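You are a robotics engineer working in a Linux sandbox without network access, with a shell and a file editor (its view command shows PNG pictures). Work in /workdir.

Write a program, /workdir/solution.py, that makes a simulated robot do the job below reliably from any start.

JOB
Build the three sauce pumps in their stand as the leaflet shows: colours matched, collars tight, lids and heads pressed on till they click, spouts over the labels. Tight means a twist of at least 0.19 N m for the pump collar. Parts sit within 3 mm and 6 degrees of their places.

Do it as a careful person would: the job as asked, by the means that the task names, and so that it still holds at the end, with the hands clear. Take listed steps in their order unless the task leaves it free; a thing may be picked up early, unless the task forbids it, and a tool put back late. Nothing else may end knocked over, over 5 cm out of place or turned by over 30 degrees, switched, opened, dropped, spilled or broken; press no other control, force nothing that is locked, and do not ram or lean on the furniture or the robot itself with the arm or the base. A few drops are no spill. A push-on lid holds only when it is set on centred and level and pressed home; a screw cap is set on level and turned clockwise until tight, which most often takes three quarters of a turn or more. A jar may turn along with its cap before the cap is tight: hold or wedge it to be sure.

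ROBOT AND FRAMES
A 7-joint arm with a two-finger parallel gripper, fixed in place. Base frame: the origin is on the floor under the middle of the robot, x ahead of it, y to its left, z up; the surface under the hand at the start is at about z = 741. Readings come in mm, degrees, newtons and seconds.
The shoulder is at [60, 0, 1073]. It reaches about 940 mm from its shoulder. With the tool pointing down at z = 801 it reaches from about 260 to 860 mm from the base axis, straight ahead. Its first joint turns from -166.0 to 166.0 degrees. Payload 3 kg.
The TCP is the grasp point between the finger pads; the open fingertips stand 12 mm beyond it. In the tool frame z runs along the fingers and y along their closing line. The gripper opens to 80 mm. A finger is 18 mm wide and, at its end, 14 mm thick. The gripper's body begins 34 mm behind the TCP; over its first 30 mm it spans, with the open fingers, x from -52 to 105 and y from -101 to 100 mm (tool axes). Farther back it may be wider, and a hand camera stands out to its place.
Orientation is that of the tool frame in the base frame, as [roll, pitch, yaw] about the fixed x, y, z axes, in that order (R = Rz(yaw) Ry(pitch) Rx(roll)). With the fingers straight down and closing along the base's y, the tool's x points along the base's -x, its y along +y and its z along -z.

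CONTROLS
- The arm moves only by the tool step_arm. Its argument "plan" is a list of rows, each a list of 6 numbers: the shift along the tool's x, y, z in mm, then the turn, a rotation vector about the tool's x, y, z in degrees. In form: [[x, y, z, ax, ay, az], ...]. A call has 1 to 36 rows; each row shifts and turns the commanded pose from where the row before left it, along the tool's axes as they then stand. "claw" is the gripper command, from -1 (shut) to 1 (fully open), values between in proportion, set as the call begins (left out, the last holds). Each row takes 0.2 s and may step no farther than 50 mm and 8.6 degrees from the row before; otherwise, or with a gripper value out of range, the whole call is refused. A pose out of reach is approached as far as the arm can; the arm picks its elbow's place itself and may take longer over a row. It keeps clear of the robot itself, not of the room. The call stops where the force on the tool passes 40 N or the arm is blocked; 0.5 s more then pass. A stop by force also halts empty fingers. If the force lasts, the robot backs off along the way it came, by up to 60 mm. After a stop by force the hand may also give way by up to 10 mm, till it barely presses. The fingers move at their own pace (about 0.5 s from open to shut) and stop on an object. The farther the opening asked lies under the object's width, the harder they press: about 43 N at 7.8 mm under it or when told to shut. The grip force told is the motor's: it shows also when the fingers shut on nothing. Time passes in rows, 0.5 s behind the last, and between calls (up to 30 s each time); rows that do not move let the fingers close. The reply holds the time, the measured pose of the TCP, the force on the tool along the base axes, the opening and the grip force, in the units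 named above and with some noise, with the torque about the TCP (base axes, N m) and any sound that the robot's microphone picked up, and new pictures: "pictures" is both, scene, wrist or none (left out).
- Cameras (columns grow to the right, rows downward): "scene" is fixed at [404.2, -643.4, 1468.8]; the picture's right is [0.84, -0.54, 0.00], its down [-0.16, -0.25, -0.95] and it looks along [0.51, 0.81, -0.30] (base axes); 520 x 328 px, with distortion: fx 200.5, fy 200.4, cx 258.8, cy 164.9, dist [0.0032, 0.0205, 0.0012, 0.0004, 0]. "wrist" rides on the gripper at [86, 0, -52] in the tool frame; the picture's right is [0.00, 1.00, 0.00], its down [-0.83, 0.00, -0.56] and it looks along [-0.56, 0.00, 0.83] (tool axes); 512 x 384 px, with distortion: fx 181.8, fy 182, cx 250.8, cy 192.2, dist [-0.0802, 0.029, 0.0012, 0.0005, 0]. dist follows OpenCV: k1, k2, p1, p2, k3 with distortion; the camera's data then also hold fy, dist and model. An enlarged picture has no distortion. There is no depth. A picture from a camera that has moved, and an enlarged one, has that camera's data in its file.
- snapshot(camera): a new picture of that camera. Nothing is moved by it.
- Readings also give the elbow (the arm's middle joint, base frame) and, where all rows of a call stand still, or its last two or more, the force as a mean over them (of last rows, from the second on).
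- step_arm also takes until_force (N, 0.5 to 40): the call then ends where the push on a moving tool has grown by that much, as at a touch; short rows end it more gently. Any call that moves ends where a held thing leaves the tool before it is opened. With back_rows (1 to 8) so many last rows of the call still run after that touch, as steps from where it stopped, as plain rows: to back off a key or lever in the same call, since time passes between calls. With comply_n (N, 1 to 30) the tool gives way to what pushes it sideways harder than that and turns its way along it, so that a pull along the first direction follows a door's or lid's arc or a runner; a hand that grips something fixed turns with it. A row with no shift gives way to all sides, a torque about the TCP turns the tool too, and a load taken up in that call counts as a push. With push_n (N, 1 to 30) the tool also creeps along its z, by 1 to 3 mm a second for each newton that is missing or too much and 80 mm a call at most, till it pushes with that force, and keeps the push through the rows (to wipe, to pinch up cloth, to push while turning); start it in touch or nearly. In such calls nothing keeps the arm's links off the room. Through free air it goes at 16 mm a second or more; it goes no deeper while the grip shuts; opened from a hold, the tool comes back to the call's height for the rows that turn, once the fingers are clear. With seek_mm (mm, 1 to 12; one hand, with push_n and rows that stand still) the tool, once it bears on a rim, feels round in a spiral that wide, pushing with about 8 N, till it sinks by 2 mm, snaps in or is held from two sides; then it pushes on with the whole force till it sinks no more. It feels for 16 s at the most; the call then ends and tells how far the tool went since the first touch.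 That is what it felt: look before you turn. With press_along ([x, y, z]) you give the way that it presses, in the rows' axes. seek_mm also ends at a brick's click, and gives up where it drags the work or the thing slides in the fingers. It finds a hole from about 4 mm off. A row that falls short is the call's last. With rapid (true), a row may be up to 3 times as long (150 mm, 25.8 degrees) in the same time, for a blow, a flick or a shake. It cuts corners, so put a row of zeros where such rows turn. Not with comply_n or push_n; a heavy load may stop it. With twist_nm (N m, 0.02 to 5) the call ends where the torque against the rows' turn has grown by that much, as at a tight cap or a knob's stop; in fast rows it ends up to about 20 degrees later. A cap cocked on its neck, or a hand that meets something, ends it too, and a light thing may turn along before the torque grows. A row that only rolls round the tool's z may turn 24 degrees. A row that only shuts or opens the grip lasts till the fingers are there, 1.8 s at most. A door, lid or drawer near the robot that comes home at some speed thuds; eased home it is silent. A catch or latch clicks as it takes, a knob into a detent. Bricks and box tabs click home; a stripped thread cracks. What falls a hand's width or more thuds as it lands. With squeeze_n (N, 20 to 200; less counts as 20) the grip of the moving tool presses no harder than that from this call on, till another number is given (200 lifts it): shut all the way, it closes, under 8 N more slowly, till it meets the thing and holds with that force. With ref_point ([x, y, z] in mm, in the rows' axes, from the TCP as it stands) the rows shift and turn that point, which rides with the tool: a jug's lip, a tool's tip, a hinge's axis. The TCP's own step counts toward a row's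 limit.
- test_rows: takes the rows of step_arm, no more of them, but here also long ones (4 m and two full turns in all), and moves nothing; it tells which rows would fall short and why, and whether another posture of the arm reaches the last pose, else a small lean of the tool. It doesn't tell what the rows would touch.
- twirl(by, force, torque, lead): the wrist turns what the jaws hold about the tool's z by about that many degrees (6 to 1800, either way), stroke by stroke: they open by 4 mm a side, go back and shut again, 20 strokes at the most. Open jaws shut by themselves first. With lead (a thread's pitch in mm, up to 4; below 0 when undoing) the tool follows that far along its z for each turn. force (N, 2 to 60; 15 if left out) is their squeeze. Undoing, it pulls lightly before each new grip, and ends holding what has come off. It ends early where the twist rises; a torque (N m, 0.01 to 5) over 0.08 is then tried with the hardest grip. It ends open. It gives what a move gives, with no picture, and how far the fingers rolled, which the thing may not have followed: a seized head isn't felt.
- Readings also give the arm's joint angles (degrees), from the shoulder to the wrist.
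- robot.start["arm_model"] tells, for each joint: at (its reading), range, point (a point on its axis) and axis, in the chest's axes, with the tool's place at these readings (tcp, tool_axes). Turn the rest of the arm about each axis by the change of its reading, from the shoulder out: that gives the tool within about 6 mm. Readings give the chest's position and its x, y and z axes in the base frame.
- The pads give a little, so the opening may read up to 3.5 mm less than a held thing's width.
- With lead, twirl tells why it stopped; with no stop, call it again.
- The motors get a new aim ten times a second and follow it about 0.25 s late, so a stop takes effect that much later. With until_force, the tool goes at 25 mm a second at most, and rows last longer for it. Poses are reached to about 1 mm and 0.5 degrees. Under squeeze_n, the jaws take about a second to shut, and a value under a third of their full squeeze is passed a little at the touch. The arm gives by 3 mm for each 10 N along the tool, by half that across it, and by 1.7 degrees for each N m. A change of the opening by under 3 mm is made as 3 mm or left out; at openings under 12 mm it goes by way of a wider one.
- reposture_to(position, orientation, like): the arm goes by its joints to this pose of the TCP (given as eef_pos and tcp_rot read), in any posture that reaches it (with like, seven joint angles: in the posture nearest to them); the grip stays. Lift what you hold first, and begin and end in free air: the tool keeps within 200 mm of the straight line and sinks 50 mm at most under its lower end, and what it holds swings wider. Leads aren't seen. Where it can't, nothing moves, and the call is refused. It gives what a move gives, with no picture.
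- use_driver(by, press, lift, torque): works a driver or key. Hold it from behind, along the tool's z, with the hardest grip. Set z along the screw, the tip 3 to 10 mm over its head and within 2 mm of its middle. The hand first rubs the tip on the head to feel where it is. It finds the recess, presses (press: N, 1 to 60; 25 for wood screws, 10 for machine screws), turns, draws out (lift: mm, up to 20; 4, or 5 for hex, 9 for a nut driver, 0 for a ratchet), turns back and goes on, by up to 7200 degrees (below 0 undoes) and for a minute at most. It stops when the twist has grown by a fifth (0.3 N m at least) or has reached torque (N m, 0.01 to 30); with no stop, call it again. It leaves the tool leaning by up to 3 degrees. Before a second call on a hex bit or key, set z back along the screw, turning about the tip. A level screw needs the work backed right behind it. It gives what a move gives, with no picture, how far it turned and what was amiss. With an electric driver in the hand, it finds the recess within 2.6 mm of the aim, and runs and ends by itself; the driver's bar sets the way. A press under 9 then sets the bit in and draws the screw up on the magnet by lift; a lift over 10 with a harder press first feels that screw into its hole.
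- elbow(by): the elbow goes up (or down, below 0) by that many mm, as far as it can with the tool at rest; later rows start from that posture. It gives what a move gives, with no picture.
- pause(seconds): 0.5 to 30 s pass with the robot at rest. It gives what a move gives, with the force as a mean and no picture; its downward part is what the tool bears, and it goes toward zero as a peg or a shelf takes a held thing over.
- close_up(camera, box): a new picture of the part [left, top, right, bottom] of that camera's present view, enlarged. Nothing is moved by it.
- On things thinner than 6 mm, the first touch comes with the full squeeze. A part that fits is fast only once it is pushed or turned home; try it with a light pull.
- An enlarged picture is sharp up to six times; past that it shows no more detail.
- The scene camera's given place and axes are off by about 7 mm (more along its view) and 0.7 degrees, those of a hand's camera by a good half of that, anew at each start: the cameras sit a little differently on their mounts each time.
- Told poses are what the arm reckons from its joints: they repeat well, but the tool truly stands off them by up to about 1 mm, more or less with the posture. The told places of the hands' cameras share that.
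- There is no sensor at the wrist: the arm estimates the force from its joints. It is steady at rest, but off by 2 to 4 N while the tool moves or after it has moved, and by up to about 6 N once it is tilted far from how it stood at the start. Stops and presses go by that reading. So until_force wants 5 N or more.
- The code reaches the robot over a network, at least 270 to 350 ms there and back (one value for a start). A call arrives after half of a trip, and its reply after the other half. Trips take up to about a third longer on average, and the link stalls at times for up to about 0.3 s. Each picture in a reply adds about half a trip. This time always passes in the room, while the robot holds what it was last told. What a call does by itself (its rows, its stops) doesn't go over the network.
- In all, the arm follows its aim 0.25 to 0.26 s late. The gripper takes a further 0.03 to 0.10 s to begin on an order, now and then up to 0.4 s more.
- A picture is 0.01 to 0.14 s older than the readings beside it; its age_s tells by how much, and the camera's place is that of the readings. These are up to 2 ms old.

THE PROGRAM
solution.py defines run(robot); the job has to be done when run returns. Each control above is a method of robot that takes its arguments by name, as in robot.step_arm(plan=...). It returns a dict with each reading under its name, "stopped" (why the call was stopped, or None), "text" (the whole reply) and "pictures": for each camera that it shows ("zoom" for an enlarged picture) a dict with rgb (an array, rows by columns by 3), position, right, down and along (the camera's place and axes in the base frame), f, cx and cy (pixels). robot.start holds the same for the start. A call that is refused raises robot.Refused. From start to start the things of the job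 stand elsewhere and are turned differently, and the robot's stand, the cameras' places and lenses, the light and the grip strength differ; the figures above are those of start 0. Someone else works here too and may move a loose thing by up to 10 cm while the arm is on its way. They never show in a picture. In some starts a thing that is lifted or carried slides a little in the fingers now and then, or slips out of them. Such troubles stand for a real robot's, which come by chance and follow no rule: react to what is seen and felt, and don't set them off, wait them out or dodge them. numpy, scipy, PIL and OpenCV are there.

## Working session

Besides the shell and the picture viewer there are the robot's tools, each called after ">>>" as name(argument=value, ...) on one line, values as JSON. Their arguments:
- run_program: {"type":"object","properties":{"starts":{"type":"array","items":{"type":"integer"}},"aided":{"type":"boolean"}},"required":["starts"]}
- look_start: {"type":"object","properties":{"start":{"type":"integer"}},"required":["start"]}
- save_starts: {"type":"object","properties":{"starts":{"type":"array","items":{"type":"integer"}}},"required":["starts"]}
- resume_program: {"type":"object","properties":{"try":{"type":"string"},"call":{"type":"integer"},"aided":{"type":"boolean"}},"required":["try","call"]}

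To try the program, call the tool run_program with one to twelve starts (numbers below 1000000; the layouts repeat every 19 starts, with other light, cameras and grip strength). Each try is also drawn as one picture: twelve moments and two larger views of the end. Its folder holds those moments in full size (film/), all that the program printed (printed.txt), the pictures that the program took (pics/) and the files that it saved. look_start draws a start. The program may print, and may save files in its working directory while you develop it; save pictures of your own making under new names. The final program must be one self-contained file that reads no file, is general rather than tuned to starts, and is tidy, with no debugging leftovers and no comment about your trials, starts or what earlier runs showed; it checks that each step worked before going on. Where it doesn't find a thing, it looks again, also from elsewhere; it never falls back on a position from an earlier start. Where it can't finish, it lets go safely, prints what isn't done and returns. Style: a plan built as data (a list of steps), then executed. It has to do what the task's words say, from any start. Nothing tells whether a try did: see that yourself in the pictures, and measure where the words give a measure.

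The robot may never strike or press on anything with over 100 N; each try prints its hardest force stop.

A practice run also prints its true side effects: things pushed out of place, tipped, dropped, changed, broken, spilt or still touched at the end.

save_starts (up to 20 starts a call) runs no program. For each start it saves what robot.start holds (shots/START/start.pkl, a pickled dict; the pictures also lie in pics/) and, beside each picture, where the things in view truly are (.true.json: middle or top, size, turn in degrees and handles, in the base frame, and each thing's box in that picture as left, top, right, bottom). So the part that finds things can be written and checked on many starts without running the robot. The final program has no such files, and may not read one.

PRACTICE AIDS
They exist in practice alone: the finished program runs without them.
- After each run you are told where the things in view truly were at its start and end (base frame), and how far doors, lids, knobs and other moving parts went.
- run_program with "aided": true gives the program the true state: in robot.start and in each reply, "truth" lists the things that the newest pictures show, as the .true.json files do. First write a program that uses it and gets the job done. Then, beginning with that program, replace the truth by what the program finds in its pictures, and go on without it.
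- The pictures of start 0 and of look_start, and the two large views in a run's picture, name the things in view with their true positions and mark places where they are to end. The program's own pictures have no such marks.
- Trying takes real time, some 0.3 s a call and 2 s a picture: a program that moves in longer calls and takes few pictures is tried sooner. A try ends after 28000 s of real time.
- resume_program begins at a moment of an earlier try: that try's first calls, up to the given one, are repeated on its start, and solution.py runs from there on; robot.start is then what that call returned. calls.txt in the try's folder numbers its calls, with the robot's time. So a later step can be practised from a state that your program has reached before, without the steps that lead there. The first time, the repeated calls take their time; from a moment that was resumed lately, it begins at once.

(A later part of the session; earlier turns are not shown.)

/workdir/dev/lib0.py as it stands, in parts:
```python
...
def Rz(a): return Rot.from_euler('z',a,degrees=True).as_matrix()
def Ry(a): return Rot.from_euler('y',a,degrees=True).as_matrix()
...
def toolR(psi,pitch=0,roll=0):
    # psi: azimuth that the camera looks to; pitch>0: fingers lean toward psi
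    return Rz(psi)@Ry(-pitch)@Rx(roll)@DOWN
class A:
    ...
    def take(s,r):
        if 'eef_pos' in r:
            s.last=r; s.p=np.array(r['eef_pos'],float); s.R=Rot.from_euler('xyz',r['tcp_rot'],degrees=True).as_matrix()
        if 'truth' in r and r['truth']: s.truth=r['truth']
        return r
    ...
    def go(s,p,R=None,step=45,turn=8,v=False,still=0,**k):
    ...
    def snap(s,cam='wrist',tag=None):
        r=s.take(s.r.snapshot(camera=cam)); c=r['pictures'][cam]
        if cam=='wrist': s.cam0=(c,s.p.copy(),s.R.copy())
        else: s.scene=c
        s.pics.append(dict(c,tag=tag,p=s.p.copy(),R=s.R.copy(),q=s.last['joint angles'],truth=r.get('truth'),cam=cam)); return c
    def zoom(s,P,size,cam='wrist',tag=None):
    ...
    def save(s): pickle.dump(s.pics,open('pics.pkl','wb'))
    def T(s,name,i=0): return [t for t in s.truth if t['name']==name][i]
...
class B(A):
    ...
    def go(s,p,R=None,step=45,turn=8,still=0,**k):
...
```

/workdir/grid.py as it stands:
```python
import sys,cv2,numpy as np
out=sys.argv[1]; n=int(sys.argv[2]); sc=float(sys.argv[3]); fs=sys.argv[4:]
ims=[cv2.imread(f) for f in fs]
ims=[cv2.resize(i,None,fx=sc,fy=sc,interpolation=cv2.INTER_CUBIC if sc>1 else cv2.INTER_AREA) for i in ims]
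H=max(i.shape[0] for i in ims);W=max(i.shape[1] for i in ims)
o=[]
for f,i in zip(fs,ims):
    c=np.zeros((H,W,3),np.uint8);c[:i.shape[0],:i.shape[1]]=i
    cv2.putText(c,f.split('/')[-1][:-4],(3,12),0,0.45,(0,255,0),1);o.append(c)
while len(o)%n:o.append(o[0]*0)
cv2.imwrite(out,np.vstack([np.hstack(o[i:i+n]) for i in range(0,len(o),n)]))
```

```bash
cd /workdir && cat > dev/e7.py <<'E'
def run(robot):
    a=B(robot); a.snap(tag='start'); T0=a.truth
    st=np.array(a.T('sauce stand')['centre']); yaw=np.radians(a.T('sauce stand')['yaw']); Z=a.T('sauce stand')['foot_top_z'][0]
    az=np.degrees(np.arctan2(st[1],st[0]-60))
    def pol(r,t,z): return np.array([60+r*np.cos(np.radians(t)),r*np.sin(np.radians(t)),z])
    poses=[(390,az-32),(390,az),(390,az+32),(640,az+28),(640,az),(640,az-28)]
    ctr=np.array([pol(r+60,t,Z) for r,t in poses]); done=[]
    for i,(r,t) in enumerate(poses):
        a.go(pol(r,t,1000),toolR(t)); a.snap(tag='wide')
        for x0 in (0,224):
            for y0 in (0,120):
                rr=a.take(robot.close_up(camera='wrist',box=[x0,y0,x0+288,y0+216]))
                a.pics.append(dict(rr['pictures']['zoom'],tag='tile',p=a.p.copy(),R=a.R.copy(),truth=rr.get('truth')))
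        for th in T0:
            c=np.array(th['centre'])
            if 'stand' not in th['name'] and np.linalg.norm(ctr-c,axis=1).argmin()==i:
                a.zoom(c,max(th['size'])*1.35+15,tag=th['name'])
    u=np.array([np.cos(yaw),np.sin(yaw),0]); top=np.array([*st[:2],Z+47])
    for dpsi,lean,ld,back,h in ((-70,0,0,0,230),(0,20,90,30,220),(0,20,-90,30,220),(0,20,180,0,220),(90,0,0,30,200),(180,0,0,40,230)):
        R=Rz(az+ld)@Ry(-lean)@Rz(-az-ld)@toolR(az+dpsi)
        p=top-R[:,2]*(h-47)-back*np.array([np.cos(np.radians(az)),np.sin(np.radians(az)),0])
        r=np.hypot(p[0]-60,p[1]); m=690 if ld==180 else 780
        if r>m: p[:2]=[60,0]+(p[:2]-[60,0])*m/r
        a.go(p,R); a.snap(tag='calwide')
        for k in (-1,0,1): a.zoom(top+110*k*u,110,tag=f'ring{k}')
    a.save()
E
cat dev/lib0.py dev/e7.py | sed "s/^        print('go'.*$/        if np.linalg.norm(s.p-p)>3: print('short',p,s.p)/" > solution.py
```

```text
(no output)
```

>>> run_program(starts=[0,1,2,3], aided=true)

```text
start 0: the program ran to its end; ended at 73 s after 82 calls; force stops 0; side effects: none; picture: runs/015_start0/film.png
truly, at the start (base frame, mm): sauce stand middle [507.0, 514.0, 764.0], turned -50.0 degrees; tomato jar middle [84.0, 757.0, 788.0], turned 56.0 degrees; pump barrel middle [54.0, 562.0, 797.0], turned 150.0 degrees; pump plunger middle [392.0, 244.0, 793.0], turned -37.0 degrees; mustard jar middle [314.0, 806.0, 788.0], turned 168.0 degrees; pump barrel middle [174.0, 633.0, 797.0], turned 91.0 degrees; pump plunger middle [440.0, 208.0, 793.0], turned -37.0 degrees; barbecue jar middle [229.0, 702.0, 788.0], turned -146.0 degrees; pump barrel middle [216.0, 369.0, 797.0], turned 142.0 degrees; pump plunger middle [489.0, 172.0, 793.0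], turned -37.0 degrees; tomato jar lid middle [658.0, 62.0, 753.0], turned 112.0 degrees; pump collar middle [343.0, 688.0, 753.0], turned -16.0 degrees; tomato pump head middle [498.0, 323.0, 752.0], turned -58.0 degrees; mustard jar lid middle [639.0, 216.0, 753.0], turned 149.0 degrees; pump collar middle [374.0, 444.0, 753.0], turned 47.0 degrees; mustard pump head middle [731.0, 293.0, 752.0], turned 92.0 degrees
truly, at the end (base frame, mm): sauce stand middle [507.0, 514.0, 764.0], turned -50.0 degrees; tomato jar middle [84.0, 757.0, 788.0], turned 56.0 degrees; pump barrel middle [54.0, 562.0, 797.0], turned 150.0 degrees; pump plunger middle [392.0, 244.0, 793.0], turned -37.0 degrees; mustard jar middle [314.0, 806.0, 788.0], turned 168.0 degrees; pump barrel middle [174.0, 633.0, 797.0], turned 91.0 degrees; pump plunger middle [440.0, 208.0, 793.0], turned -37.0 degrees; barbecue jar middle [229.0, 702.0, 788.0], turned -146.0 degrees; pump barrel middle [216.0, 369.0, 797.0], turned 142.0 degrees; pump plunger middle [489.0, 172.0, 793.0], turned -37.0 degrees; tomato jar lid middle [658.0, 62.0, 753.0], turned 112.0 degrees; pump collar middle [343.0, 688.0, 753.0], turned -16.0 degrees; tomato pump head middle [498.0, 323.0, 752.0], turned -58.0 degrees; mustard jar lid middle [639.0, 216.0, 753.0], turned 149.0 degrees; pump collar middle [374.0, 444.0, 753.0], turned 47.0 degrees; mustard pump head middle [731.0, 293.0, 752.0], turned 92.0 degrees

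start 1: the program ran to its end; ended at 65 s after 82 calls; force stops 0; side effects: none; picture: runs/015_start1/film.png
truly, at the start (base frame, mm): sauce stand middle [541.0, 507.0, 759.0], turned -63.0 degrees; tomato jar middle [310.0, 833.0, 783.0], turned -9.0 degrees; pump barrel middle [182.0, 429.0, 793.0], turned 12.0 degrees; pump plunger middle [521.0, 186.0, 788.0], turned -57.0 degrees; mustard jar middle [260.0, 593.0, 783.0], turned -42.0 degrees; pump barrel middle [354.0, 340.0, 793.0], turned -35.0 degrees; pump plunger middle [554.0, 135.0, 788.0], turned -57.0 degrees; barbecue jar middle [166.0, 652.0, 783.0], turned -178.0 degrees; pump barrel middle [385.0, 696.0, 793.0], turned 57.0 degrees; pump plunger middle [587.0, 85.0, 788.0], turned -57.0 degrees; tomato jar lid middle [689.0, 24.0, 748.0], turned 150.0 degrees; pump collar middle [383.0, 413.0, 748.0], turned -48.0 degrees; tomato pump head middle [419.0, 272.0, 747.0], turned 56.0 degrees; mustard jar lid middle [725.0, 297.0, 748.0], turned -38.0 degrees; pump collar middle [615.0, 230.0, 748.0], turned -145.0 degrees; mustard pump head middle [320.0, 502.0, 747.0], turned -127.0 degrees
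truly, at the end (base frame, mm): sauce stand middle [541.0, 507.0, 759.0], turned -63.0 degrees; tomato jar middle [310.0, 833.0, 783.0], turned -9.0 degrees; pump barrel middle [182.0, 429.0, 793.0], turned 12.0 degrees; pump plunger middle [521.0, 186.0, 788.0], turned -57.0 degrees; mustard jar middle [260.0, 593.0, 783.0], turned -42.0 degrees; pump barrel middle [354.0, 340.0, 793.0], turned -35.0 degrees; pump plunger middle [554.0, 135.0, 788.0], turned -57.0 degrees; barbecue jar middle [166.0, 652.0, 783.0], turned -178.0 degrees; pump barrel middle [385.0, 696.0, 793.0], turned 57.0 degrees; pump plunger middle [587.0, 85.0, 788.0], turned -57.0 degrees; tomato jar lid middle [689.0, 24.0, 748.0], turned 150.0 degrees; pump collar middle [383.0, 413.0, 748.0], turned -48.0 degrees; tomato pump head middle [419.0, 272.0, 747.0], turned 56.0 degrees; mustard jar lid middle [725.0, 297.0, 748.0], turned -38.0 degrees; pump collar middle [615.0, 230.0, 748.0], turned -145.0 degrees; mustard pump head middle [320.0, 502.0, 747.0], turned -127.0 degrees

start 2: the program ran to its end; ended at 69 s after 82 calls; force stops 0; side effects: none; picture: runs/015_start2/film.png
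truly, at the start (base frame, mm): sauce stand middle [503.0, 525.0, 761.0], turned -53.0 degrees; tomato jar middle [126.0, 789.0, 785.0], turned 130.0 degrees; pump barrel middle [96.0, 421.0, 794.0], turned -29.0 degrees; pump plunger middle [441.0, 194.0, 790.0], turned -50.0 degrees; mustard jar middle [4.0, 678.0, 785.0], turned -47.0 degrees; pump barrel middle [181.0, 381.0, 794.0], turned -48.0 degrees; pump plunger middle [480.0, 148.0, 790.0], turned -50.0 degrees; barbecue jar middle [273.0, 763.0, 785.0], turned -116.0 degrees; pump barrel middle [102.0, 663.0, 794.0], turned -174.0 degrees; pump plunger middle [518.0, 103.0, 790.0], turned -50.0 degrees; tomato jar lid middle [556.0, 230.0, 750.0], turned -45.0 degrees; pump collar middle [317.0, 512.0, 750.0], turned -138.0 degrees; tomato pump head middle [286.0, 368.0, 749.0], turned 130.0 degrees; mustard jar lid middle [344.0, 253.0, 750.0], turned 124.0 degrees; pump collar middle [262.0, 629.0, 750.0], turned 7.0 degrees; mustard pump head middle [477.0, 305.0, 749.0], turned 163.0 degrees
truly, at the end (base frame, mm): sauce stand middle [503.0, 525.0, 761.0], turned -53.0 degrees; tomato jar middle [126.0, 789.0, 785.0], turned 130.0 degrees; pump barrel middle [96.0, 421.0, 794.0], turned -29.0 degrees; mustard jar middle [4.0, 678.0, 785.0], turned -47.0 degrees; pump barrel middle [181.0, 381.0, 794.0], turned -48.0 degrees; pump plunger middle [480.0, 148.0, 790.0], turned -50.0 degrees; barbecue jar middle [273.0, 763.0, 785.0], turned -116.0 degrees; pump barrel middle [102.0, 663.0, 794.0], turned -174.0 degrees; pump plunger middle [518.0, 103.0, 790.0], turned -50.0 degrees; tomato jar lid middle [556.0, 230.0, 750.0], turned -45.0 degrees; pump collar middle [317.0, 512.0, 750.0],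 turned -138.0 degrees; tomato pump head middle [286.0, 368.0, 749.0], turned 130.0 degrees; mustard jar lid middle [344.0, 253.0, 750.0], turned 124.0 degrees; pump collar middle [262.0, 629.0, 750.0], turned 7.0 degrees; mustard pump head middle [477.0, 305.0, 749.0], turned 163.0 degrees; barbecue jar lid middle [704.0, 329.0, 750.0], turned 21.0 degrees

start 3: the program ran to its end; ended at 63 s after 82 calls; force stops 0; side effects: none; picture: runs/015_start3/film.png
truly, at the start (base frame, mm): sauce stand middle [659.0, 140.0, 768.0], turned 80.0 degrees; tomato jar middle [597.0, 619.0, 792.0], turned -118.0 degrees; pump barrel middle [439.0, 462.0, 807.0], turned -94.0 degrees; pump plunger middle [415.0, -9.0, 797.0], turned -92.0 degrees; mustard jar middle [532.0, 344.0, 792.0], turned 159.0 degrees; pump barrel middle [423.0, 545.0, 802.0], turned 79.0 degrees; pump plunger middle [413.0, -69.0, 797.0], turned -92.0 degrees; barbecue jar middle [668.0, 421.0, 792.0], turned -19.0 degrees; pump barrel middle [492.0, 538.0, 802.0], turned 115.0 degrees; pump plunger middle [411.0, -129.0, 797.0], turned -92.0 degrees; tomato jar lid middle [521.0, -158.0, 757.0], turned -76.0 degrees; pump collar middle [489.0, -43.0, 757.0], turned -97.0 degrees; tomato pump head middle [424.0, 109.0, 756.0], turned 82.0 degrees; mustard jar lid middle [662.0, -120.0, 757.0], turned -121.0 degrees; pump collar middle [506.0, 194.0, 757.0], turned 97.0 degrees; mustard pump head middle [333.0, -10.0, 756.0], turned -27.0 degrees
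truly, at the end (base frame, mm): sauce stand middle [659.0, 140.0, 768.0], turned 80.0 degrees; tomato jar middle [597.0, 619.0, 792.0], turned -118.0 degrees; pump barrel middle [439.0, 462.0, 807.0], turned -94.0 degrees; pump plunger middle [415.0, -9.0, 797.0], turned -92.0 degrees; mustard jar middle [532.0, 344.0, 792.0], turned 159.0 degrees; pump barrel middle [423.0, 545.0, 802.0], turned 79.0 degrees; pump plunger middle [413.0, -69.0, 797.0], turned -92.0 degrees; barbecue jar middle [668.0, 421.0, 792.0], turned -19.0 degrees; pump barrel middle [492.0, 538.0, 802.0], turned 115.0 degrees; pump plunger middle [411.0, -129.0, 797.0], turned -92.0 degrees; tomato jar lid middle [521.0, -158.0, 757.0], turned -76.0 degrees; pump collar middle [489.0, -43.0, 757.0], turned -97.0 degrees; tomato pump head middle [424.0, 109.0, 756.0], turned 82.0 degrees; mustard jar lid middle [662.0, -120.0, 757.0], turned -121.0 degrees; pump collar middle [506.0, 194.0, 757.0], turned 97.0 degrees; mustard pump head middle [333.0, -10.0, 756.0], turned -27.0 degrees
```

```bash
cd /workdir; ls runs; df -h . | tail -1; R=$(ls -d runs/* | tail -1); python3 grid.py v/a.png 4 1 $(ls $R/pics/*wrist.png | tail -12)
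```

```text
002_start1
003_start6
004_start6
005_start6
006_start6
007_start6
008_start6
009_start6
010_start6
011_start18
015_start0
015_start1
015_start2
015_start3
/dev/vda        252G  1.9G   80G   3% /
```

View /workdir/v/a.png

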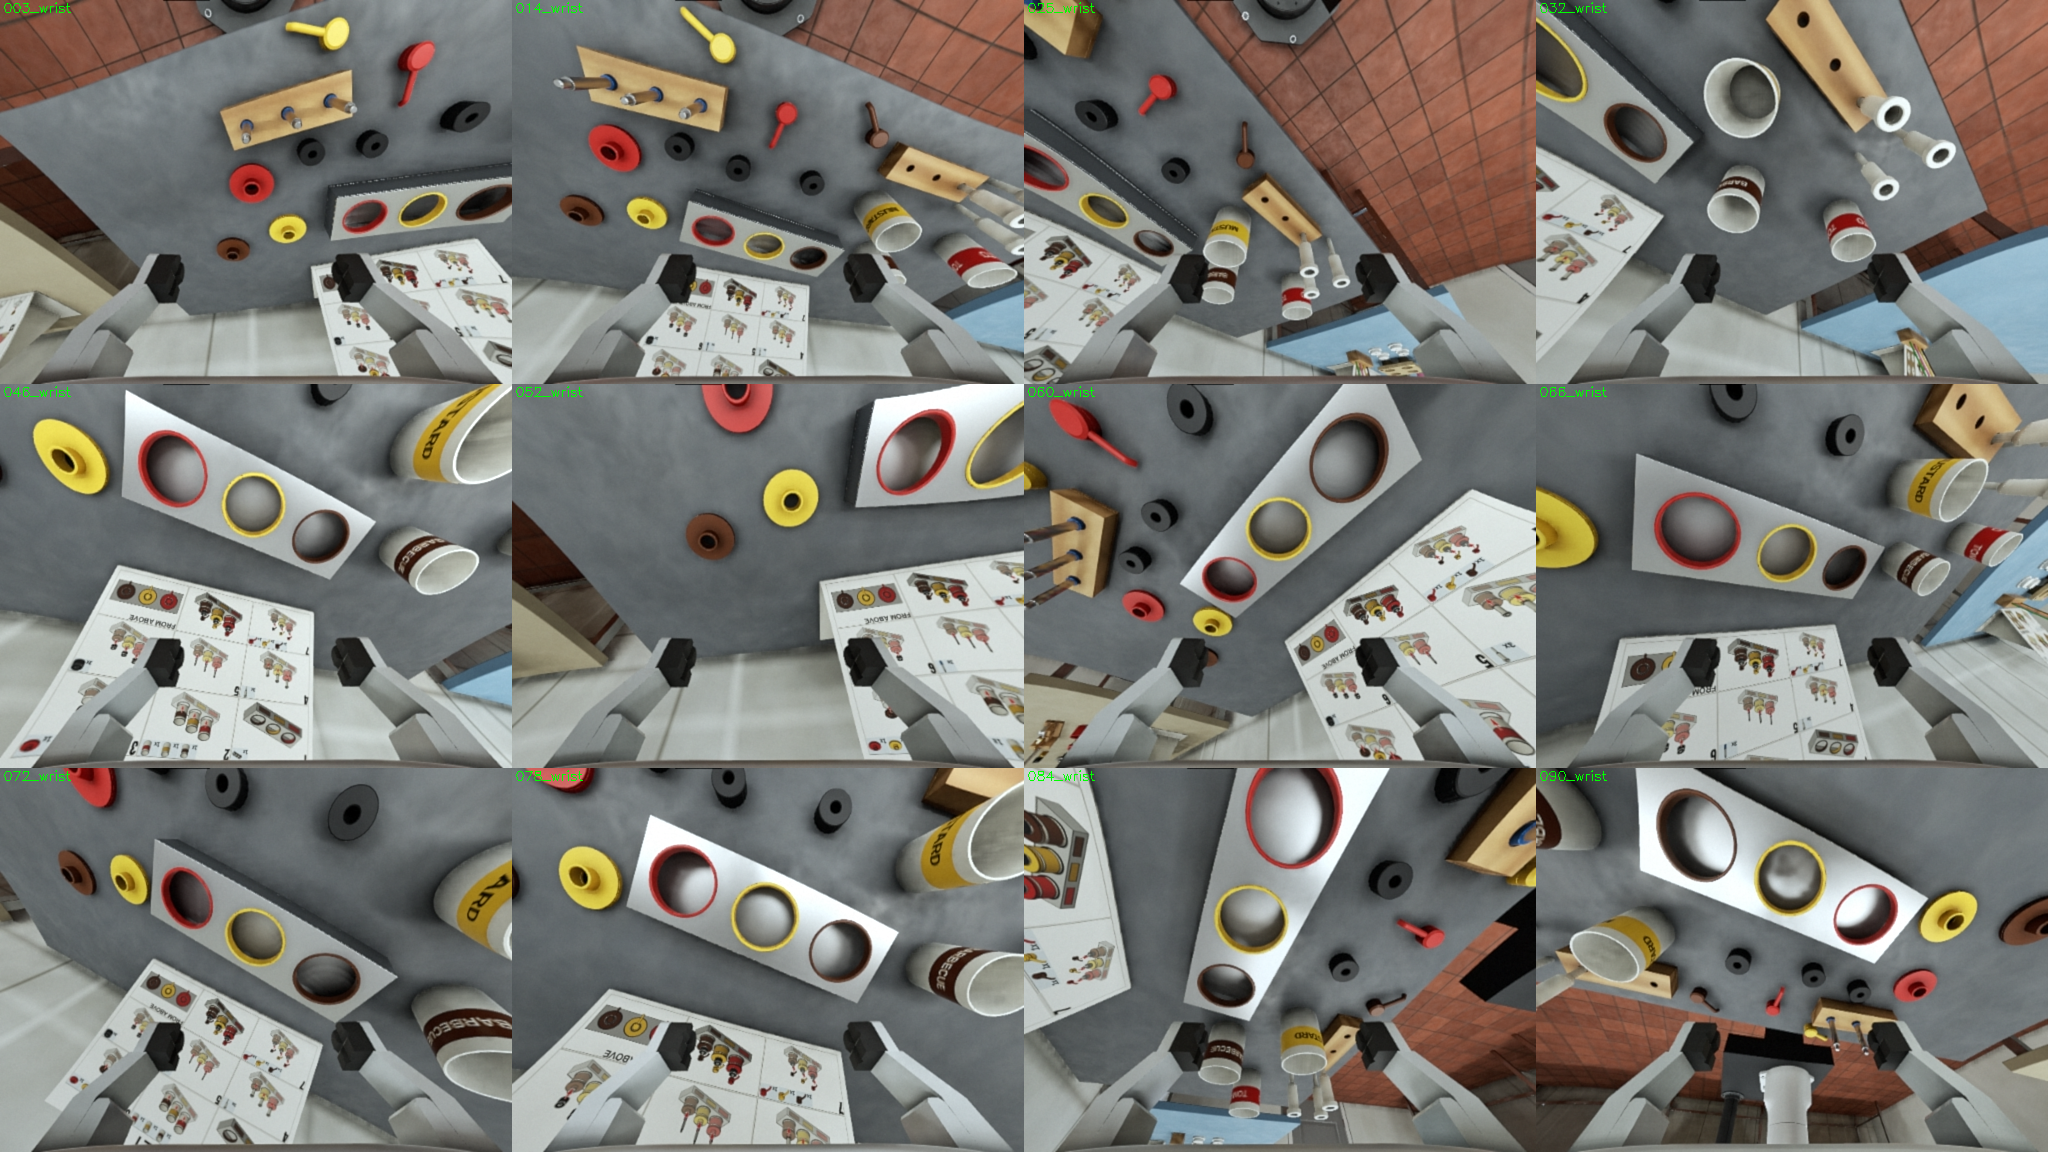

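```bash
cd /workdir && ls && cat dev/lib0.py && cat dev/e7.py && cat grid.py && ls runs
```

```text
dev
grid.py
mont.py
pics
runs
shots
solution.py
start0
v
import json, pickle, time
import numpy as np, cv2
from scipy.spatial.transform import Rotation as Rot
def Rz(a): return Rot.from_euler('z',a,degrees=True).as_matrix()
def Ry(a): return Rot.from_euler('y',a,degrees=True).as_matrix()
def Rx(a): return Rot.from_euler('x',a,degrees=True).as_matrix()
DOWN=np.diag([-1.,1,-1])
def toolR(psi,pitch=0,roll=0):
    # psi: azimuth that the camera looks to; pitch>0: fingers lean toward psi
    return Rz(psi)@Ry(-pitch)@Rx(roll)@DOWN
class A:
    def __init__(s,robot):
        s.r=robot; s.log=[]; s.take(robot.start); s.pics=[]
        s.cam0=None
    def take(s,r):
        if 'eef_pos' in r:
            s.last=r; s.p=np.array(r['eef_pos'],float); s.R=Rot.from_euler('xyz',r['tcp_rot'],degrees=True).as_matrix()
        if 'truth' in r and r['truth']: s.truth=r['truth']
        return r
    def rows(s,p,R,step=45,turn=8,p0=None,R0=None):
        p0=s.p if p0 is None else p0; R0=s.R if R0 is None else R0
        d=np.array(p,float)-p0; rv=Rot.from_matrix(R0.T@R).as_rotvec(degrees=True)
        n=max(1,int(np.ceil(max(np.linalg.norm(d)/step,np.linalg.norm(rv)/turn))))
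        out=[];Rc=R0
        for i in range(n):
            out.append([*map(float,Rc.T@d/n),*map(float,rv/n)]); Rc=Rc@Rot.from_rotvec(rv/n,degrees=True).as_matrix()
        return out
    def go(s,p,R=None,step=45,turn=8,v=False,still=0,**k):
        R=s.R if R is None else R
        rows=s.rows(p,R,step,turn)+[[0]*6]*still
        for i in range(0,len(rows),36):
            r=s.take(s.r.step_arm(plan=rows[i:i+36],**k))
            if r['stopped']: break
        e=s.p-np.array(p)
        print('go',np.round(p,1),'err',np.round(e,1),np.round(Rot.from_matrix(R.T@s.R).as_rotvec(degrees=True),1),s.brief(r),k)
        if v: print(r['text'])
        return r
    def brief(s,r):
        ex={k:v for k,v in r.items() if k not in('stopped','text','clock','eef_pos','tcp_rot','ft_force','ft_torque','finger_gap','gripper_force','joint angles','elbow','chest position','chest axes',"pictures","truth","joints allow a turn about the tool's z of")}
        return f"t={r['clock']} p={r['eef_pos']} F={r['ft_force']} T={r['ft_torque']} gap={r['finger_gap']} gf={r['gripper_force']} stop={r['stopped']} {ex}"
    def step(s,plan,**k):
        r=s.take(s.r.step_arm(plan=plan,**k)); print('step',k,s.brief(r)); return r
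    def grip(s,mm,n=1,**k):
        return s.step([[0]*6]*n,claw=mm/40-1,**k)
    def snap(s,cam='wrist',tag=None):
        r=s.take(s.r.snapshot(camera=cam)); c=r['pictures'][cam]
        if cam=='wrist': s.cam0=(c,s.p.copy(),s.R.copy())
        else: s.scene=c
        s.pics.append(dict(c,tag=tag,p=s.p.copy(),R=s.R.copy(),q=s.last['joint angles'],truth=r.get('truth'),cam=cam)); return c
    def zoom(s,P,size,cam='wrist',tag=None):
        if cam=='wrist':
            if s.cam0 is None: s.snap()
            c,p0,R0=s.cam0; M=s.R@R0.T
            pos=s.p+M@(c['position']-p0); ax=np.array([c['right'],c['down'],c['along']])@M.T
        else:
            if not hasattr(s,'scene'): s.snap('scene')
            c=s.scene; pos=c['position']; ax=np.array([c['right'],c['down'],c['along']])
        X=ax@(np.array(P,float)-pos); x=X[:2]/X[2]; r2=x@x; k=c['dist']; x=x*(1+k[0]*r2+k[1]*r2*r2)
        u=x[0]*c['f']+c['cx']; v=x[1]*c['fy']+c['cy']; H,W=c['rgb'].shape[:2]
        h=min(H/2,max(H/12,size/2*c['f']/X[2])); w=h*W/H
        u=np.clip(u,w,W-w); v=np.clip(v,h,H-h)
        box=[float(u-w),float(v-h),float(u+w),float(v+h)]
        r=s.take(s.r.close_up(camera=cam,box=box)); z=r['pictures']['zoom']
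        s.pics.append(dict(z,tag=tag,p=s.p.copy(),R=s.R.copy(),q=s.last['joint angles'],truth=r.get('truth'),cam=cam,box=box)); return z
    def save(s): pickle.dump(s.pics,open('pics.pkl','wb'))
    def T(s,name,i=0): return [t for t in s.truth if t['name']==name][i]
    def fine(s,p,R=None,n=3,tol=.3,**k):
        R=s.R if R is None else R
        for i in range(n):
            r=s.go(p,R,**k)
            if np.linalg.norm(s.p-p)<tol or r['stopped']: break
        return r
class B(A):
    def __init__(s,robot):
        A.__init__(s,robot); s.cp=s.p.copy(); s.cR=s.R.copy()
    def brief(s,r):
        std=('clock','eef_pos','tcp_rot','ft_','finger_gap','gripper_force','joint','elbow','chest','mean force')
        ex=[l for l in r['text'].split('\n') if not l.startswith(std)]
        return f"t={r['clock']} p={r['eef_pos']} rot={r['tcp_rot']} F={r['ft_force']} T={r['ft_torque']} gap={r['finger_gap']} gf={r['gripper_force']} {ex}"
    def sync(s): s.cp=s.p.copy(); s.cR=s.R.copy()
    def go(s,p,R=None,step=45,turn=8,still=0,**k):
        R=s.cR if R is None else R; p=np.array(p,float)
        rows=s.rows(p,R,step,turn,s.cp,s.cR)+[[0]*6]*still
        r=s.take(s.r.step_arm(plan=rows,**k))
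        if r['stopped']:
            d=p-s.cp; t=(s.p-s.cp)@d/max(1e-9,d@d); s.cp=s.cp+t*d
            if np.abs(R-s.cR).max()>1e-3: s.cR=s.R.copy()
        else: s.cp=p; s.cR=R
        print('go',np.round(p,1),k,'err',np.round(s.p-p,1),s.brief(r))
        return r
    def near(s,name,xy):
        return min([t for t in s.truth if t['name']==name],key=lambda t:np.hypot(t['centre'][0]-xy[0],t['centre'][1]-xy[1]))
    def tell(s,name):
        t=s.near(name,s.p); print('   TRUE',name,t['centre'],t['yaw'],t['tilt'],t['foot_top_z'])
def run(robot):
    a=B(robot); a.snap(tag='start'); T0=a.truth
    st=np.array(a.T('sauce stand')['centre']); yaw=np.radians(a.T('sauce stand')['yaw']); Z=a.T('sauce stand')['foot_top_z'][0]
    az=np.degrees(np.arctan2(st[1],st[0]-60))
    def pol(r,t,z): return np.array([60+r*np.cos(np.radians(t)),r*np.sin(np.radians(t)),z])
    poses=[(390,az-32),(390,az),(390,az+32),(640,az+28),(640,az),(640,az-28)]
    ctr=np.array([pol(r+60,t,Z) for r,t in poses]); done=[]
    for i,(r,t) in enumerate(poses):
        a.go(pol(r,t,1000),toolR(t)); a.snap(tag='wide')
        for x0 in (0,224):
            for y0 in (0,120):
                rr=a.take(robot.close_up(camera='wrist',box=[x0,y0,x0+288,y0+216]))
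                a.pics.append(dict(rr['pictures']['zoom'],tag='tile',p=a.p.copy(),R=a.R.copy(),truth=rr.get('truth')))
        for th in T0:
            c=np.array(th['centre'])
            if 'stand' not in th['name'] and np.linalg.norm(ctr-c,axis=1).argmin()==i:
                a.zoom(c,max(th['size'])*1.35+15,tag=th['name'])
    u=np.array([np.cos(yaw),np.sin(yaw),0]); top=np.array([*st[:2],Z+47])
    for dpsi,lean,ld,back,h in ((-70,0,0,0,230),(0,20,90,30,220),(0,20,-90,30,220),(0,20,180,0,220),(90,0,0,30,200),(180,0,0,40,230)):
        R=Rz(az+ld)@Ry(-lean)@Rz(-az-ld)@toolR(az+dpsi)
        p=top-R[:,2]*(h-47)-back*np.array([np.cos(np.radians(az)),np.sin(np.radians(az)),0])
        r=np.hypot(p[0]-60,p[1]); m=690 if ld==180 else 780
        if r>m: p[:2]=[60,0]+(p[:2]-[60,0])*m/r
        a.go(p,R); a.snap(tag='calwide')
        for k in (-1,0,1): a.zoom(top+110*k*u,110,tag=f'ring{k}')
    a.save()
import sys,cv2,numpy as np
out=sys.argv[1]; n=int(sys.argv[2]); sc=float(sys.argv[3]); fs=sys.argv[4:]
ims=[cv2.imread(f) for f in fs]
ims=[cv2.resize(i,None,fx=sc,fy=sc,interpolation=cv2.INTER_CUBIC if sc>1 else cv2.INTER_AREA) for i in ims]
H=max(i.shape[0] for i in ims);W=max(i.shape[1] for i in ims)
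o=[]
for f,i in zip(fs,ims):
    c=np.zeros((H,W,3),np.uint8);c[:i.shape[0],:i.shape[1]]=i
    cv2.putText(c,f.split('/')[-1][:-4],(3,12),0,0.45,(0,255,0),1);o.append(c)
while len(o)%n:o.append(o[0]*0)
cv2.imwrite(out,np.vstack([np.hstack(o[i:i+n]) for i in range(0,len(o),n)]))
002_start1
003_start6
004_start6
005_start6
006_start6
007_start6
008_start6
009_start6
010_start6
011_start18
015_start0
015_start1
015_start2
015_start3
```

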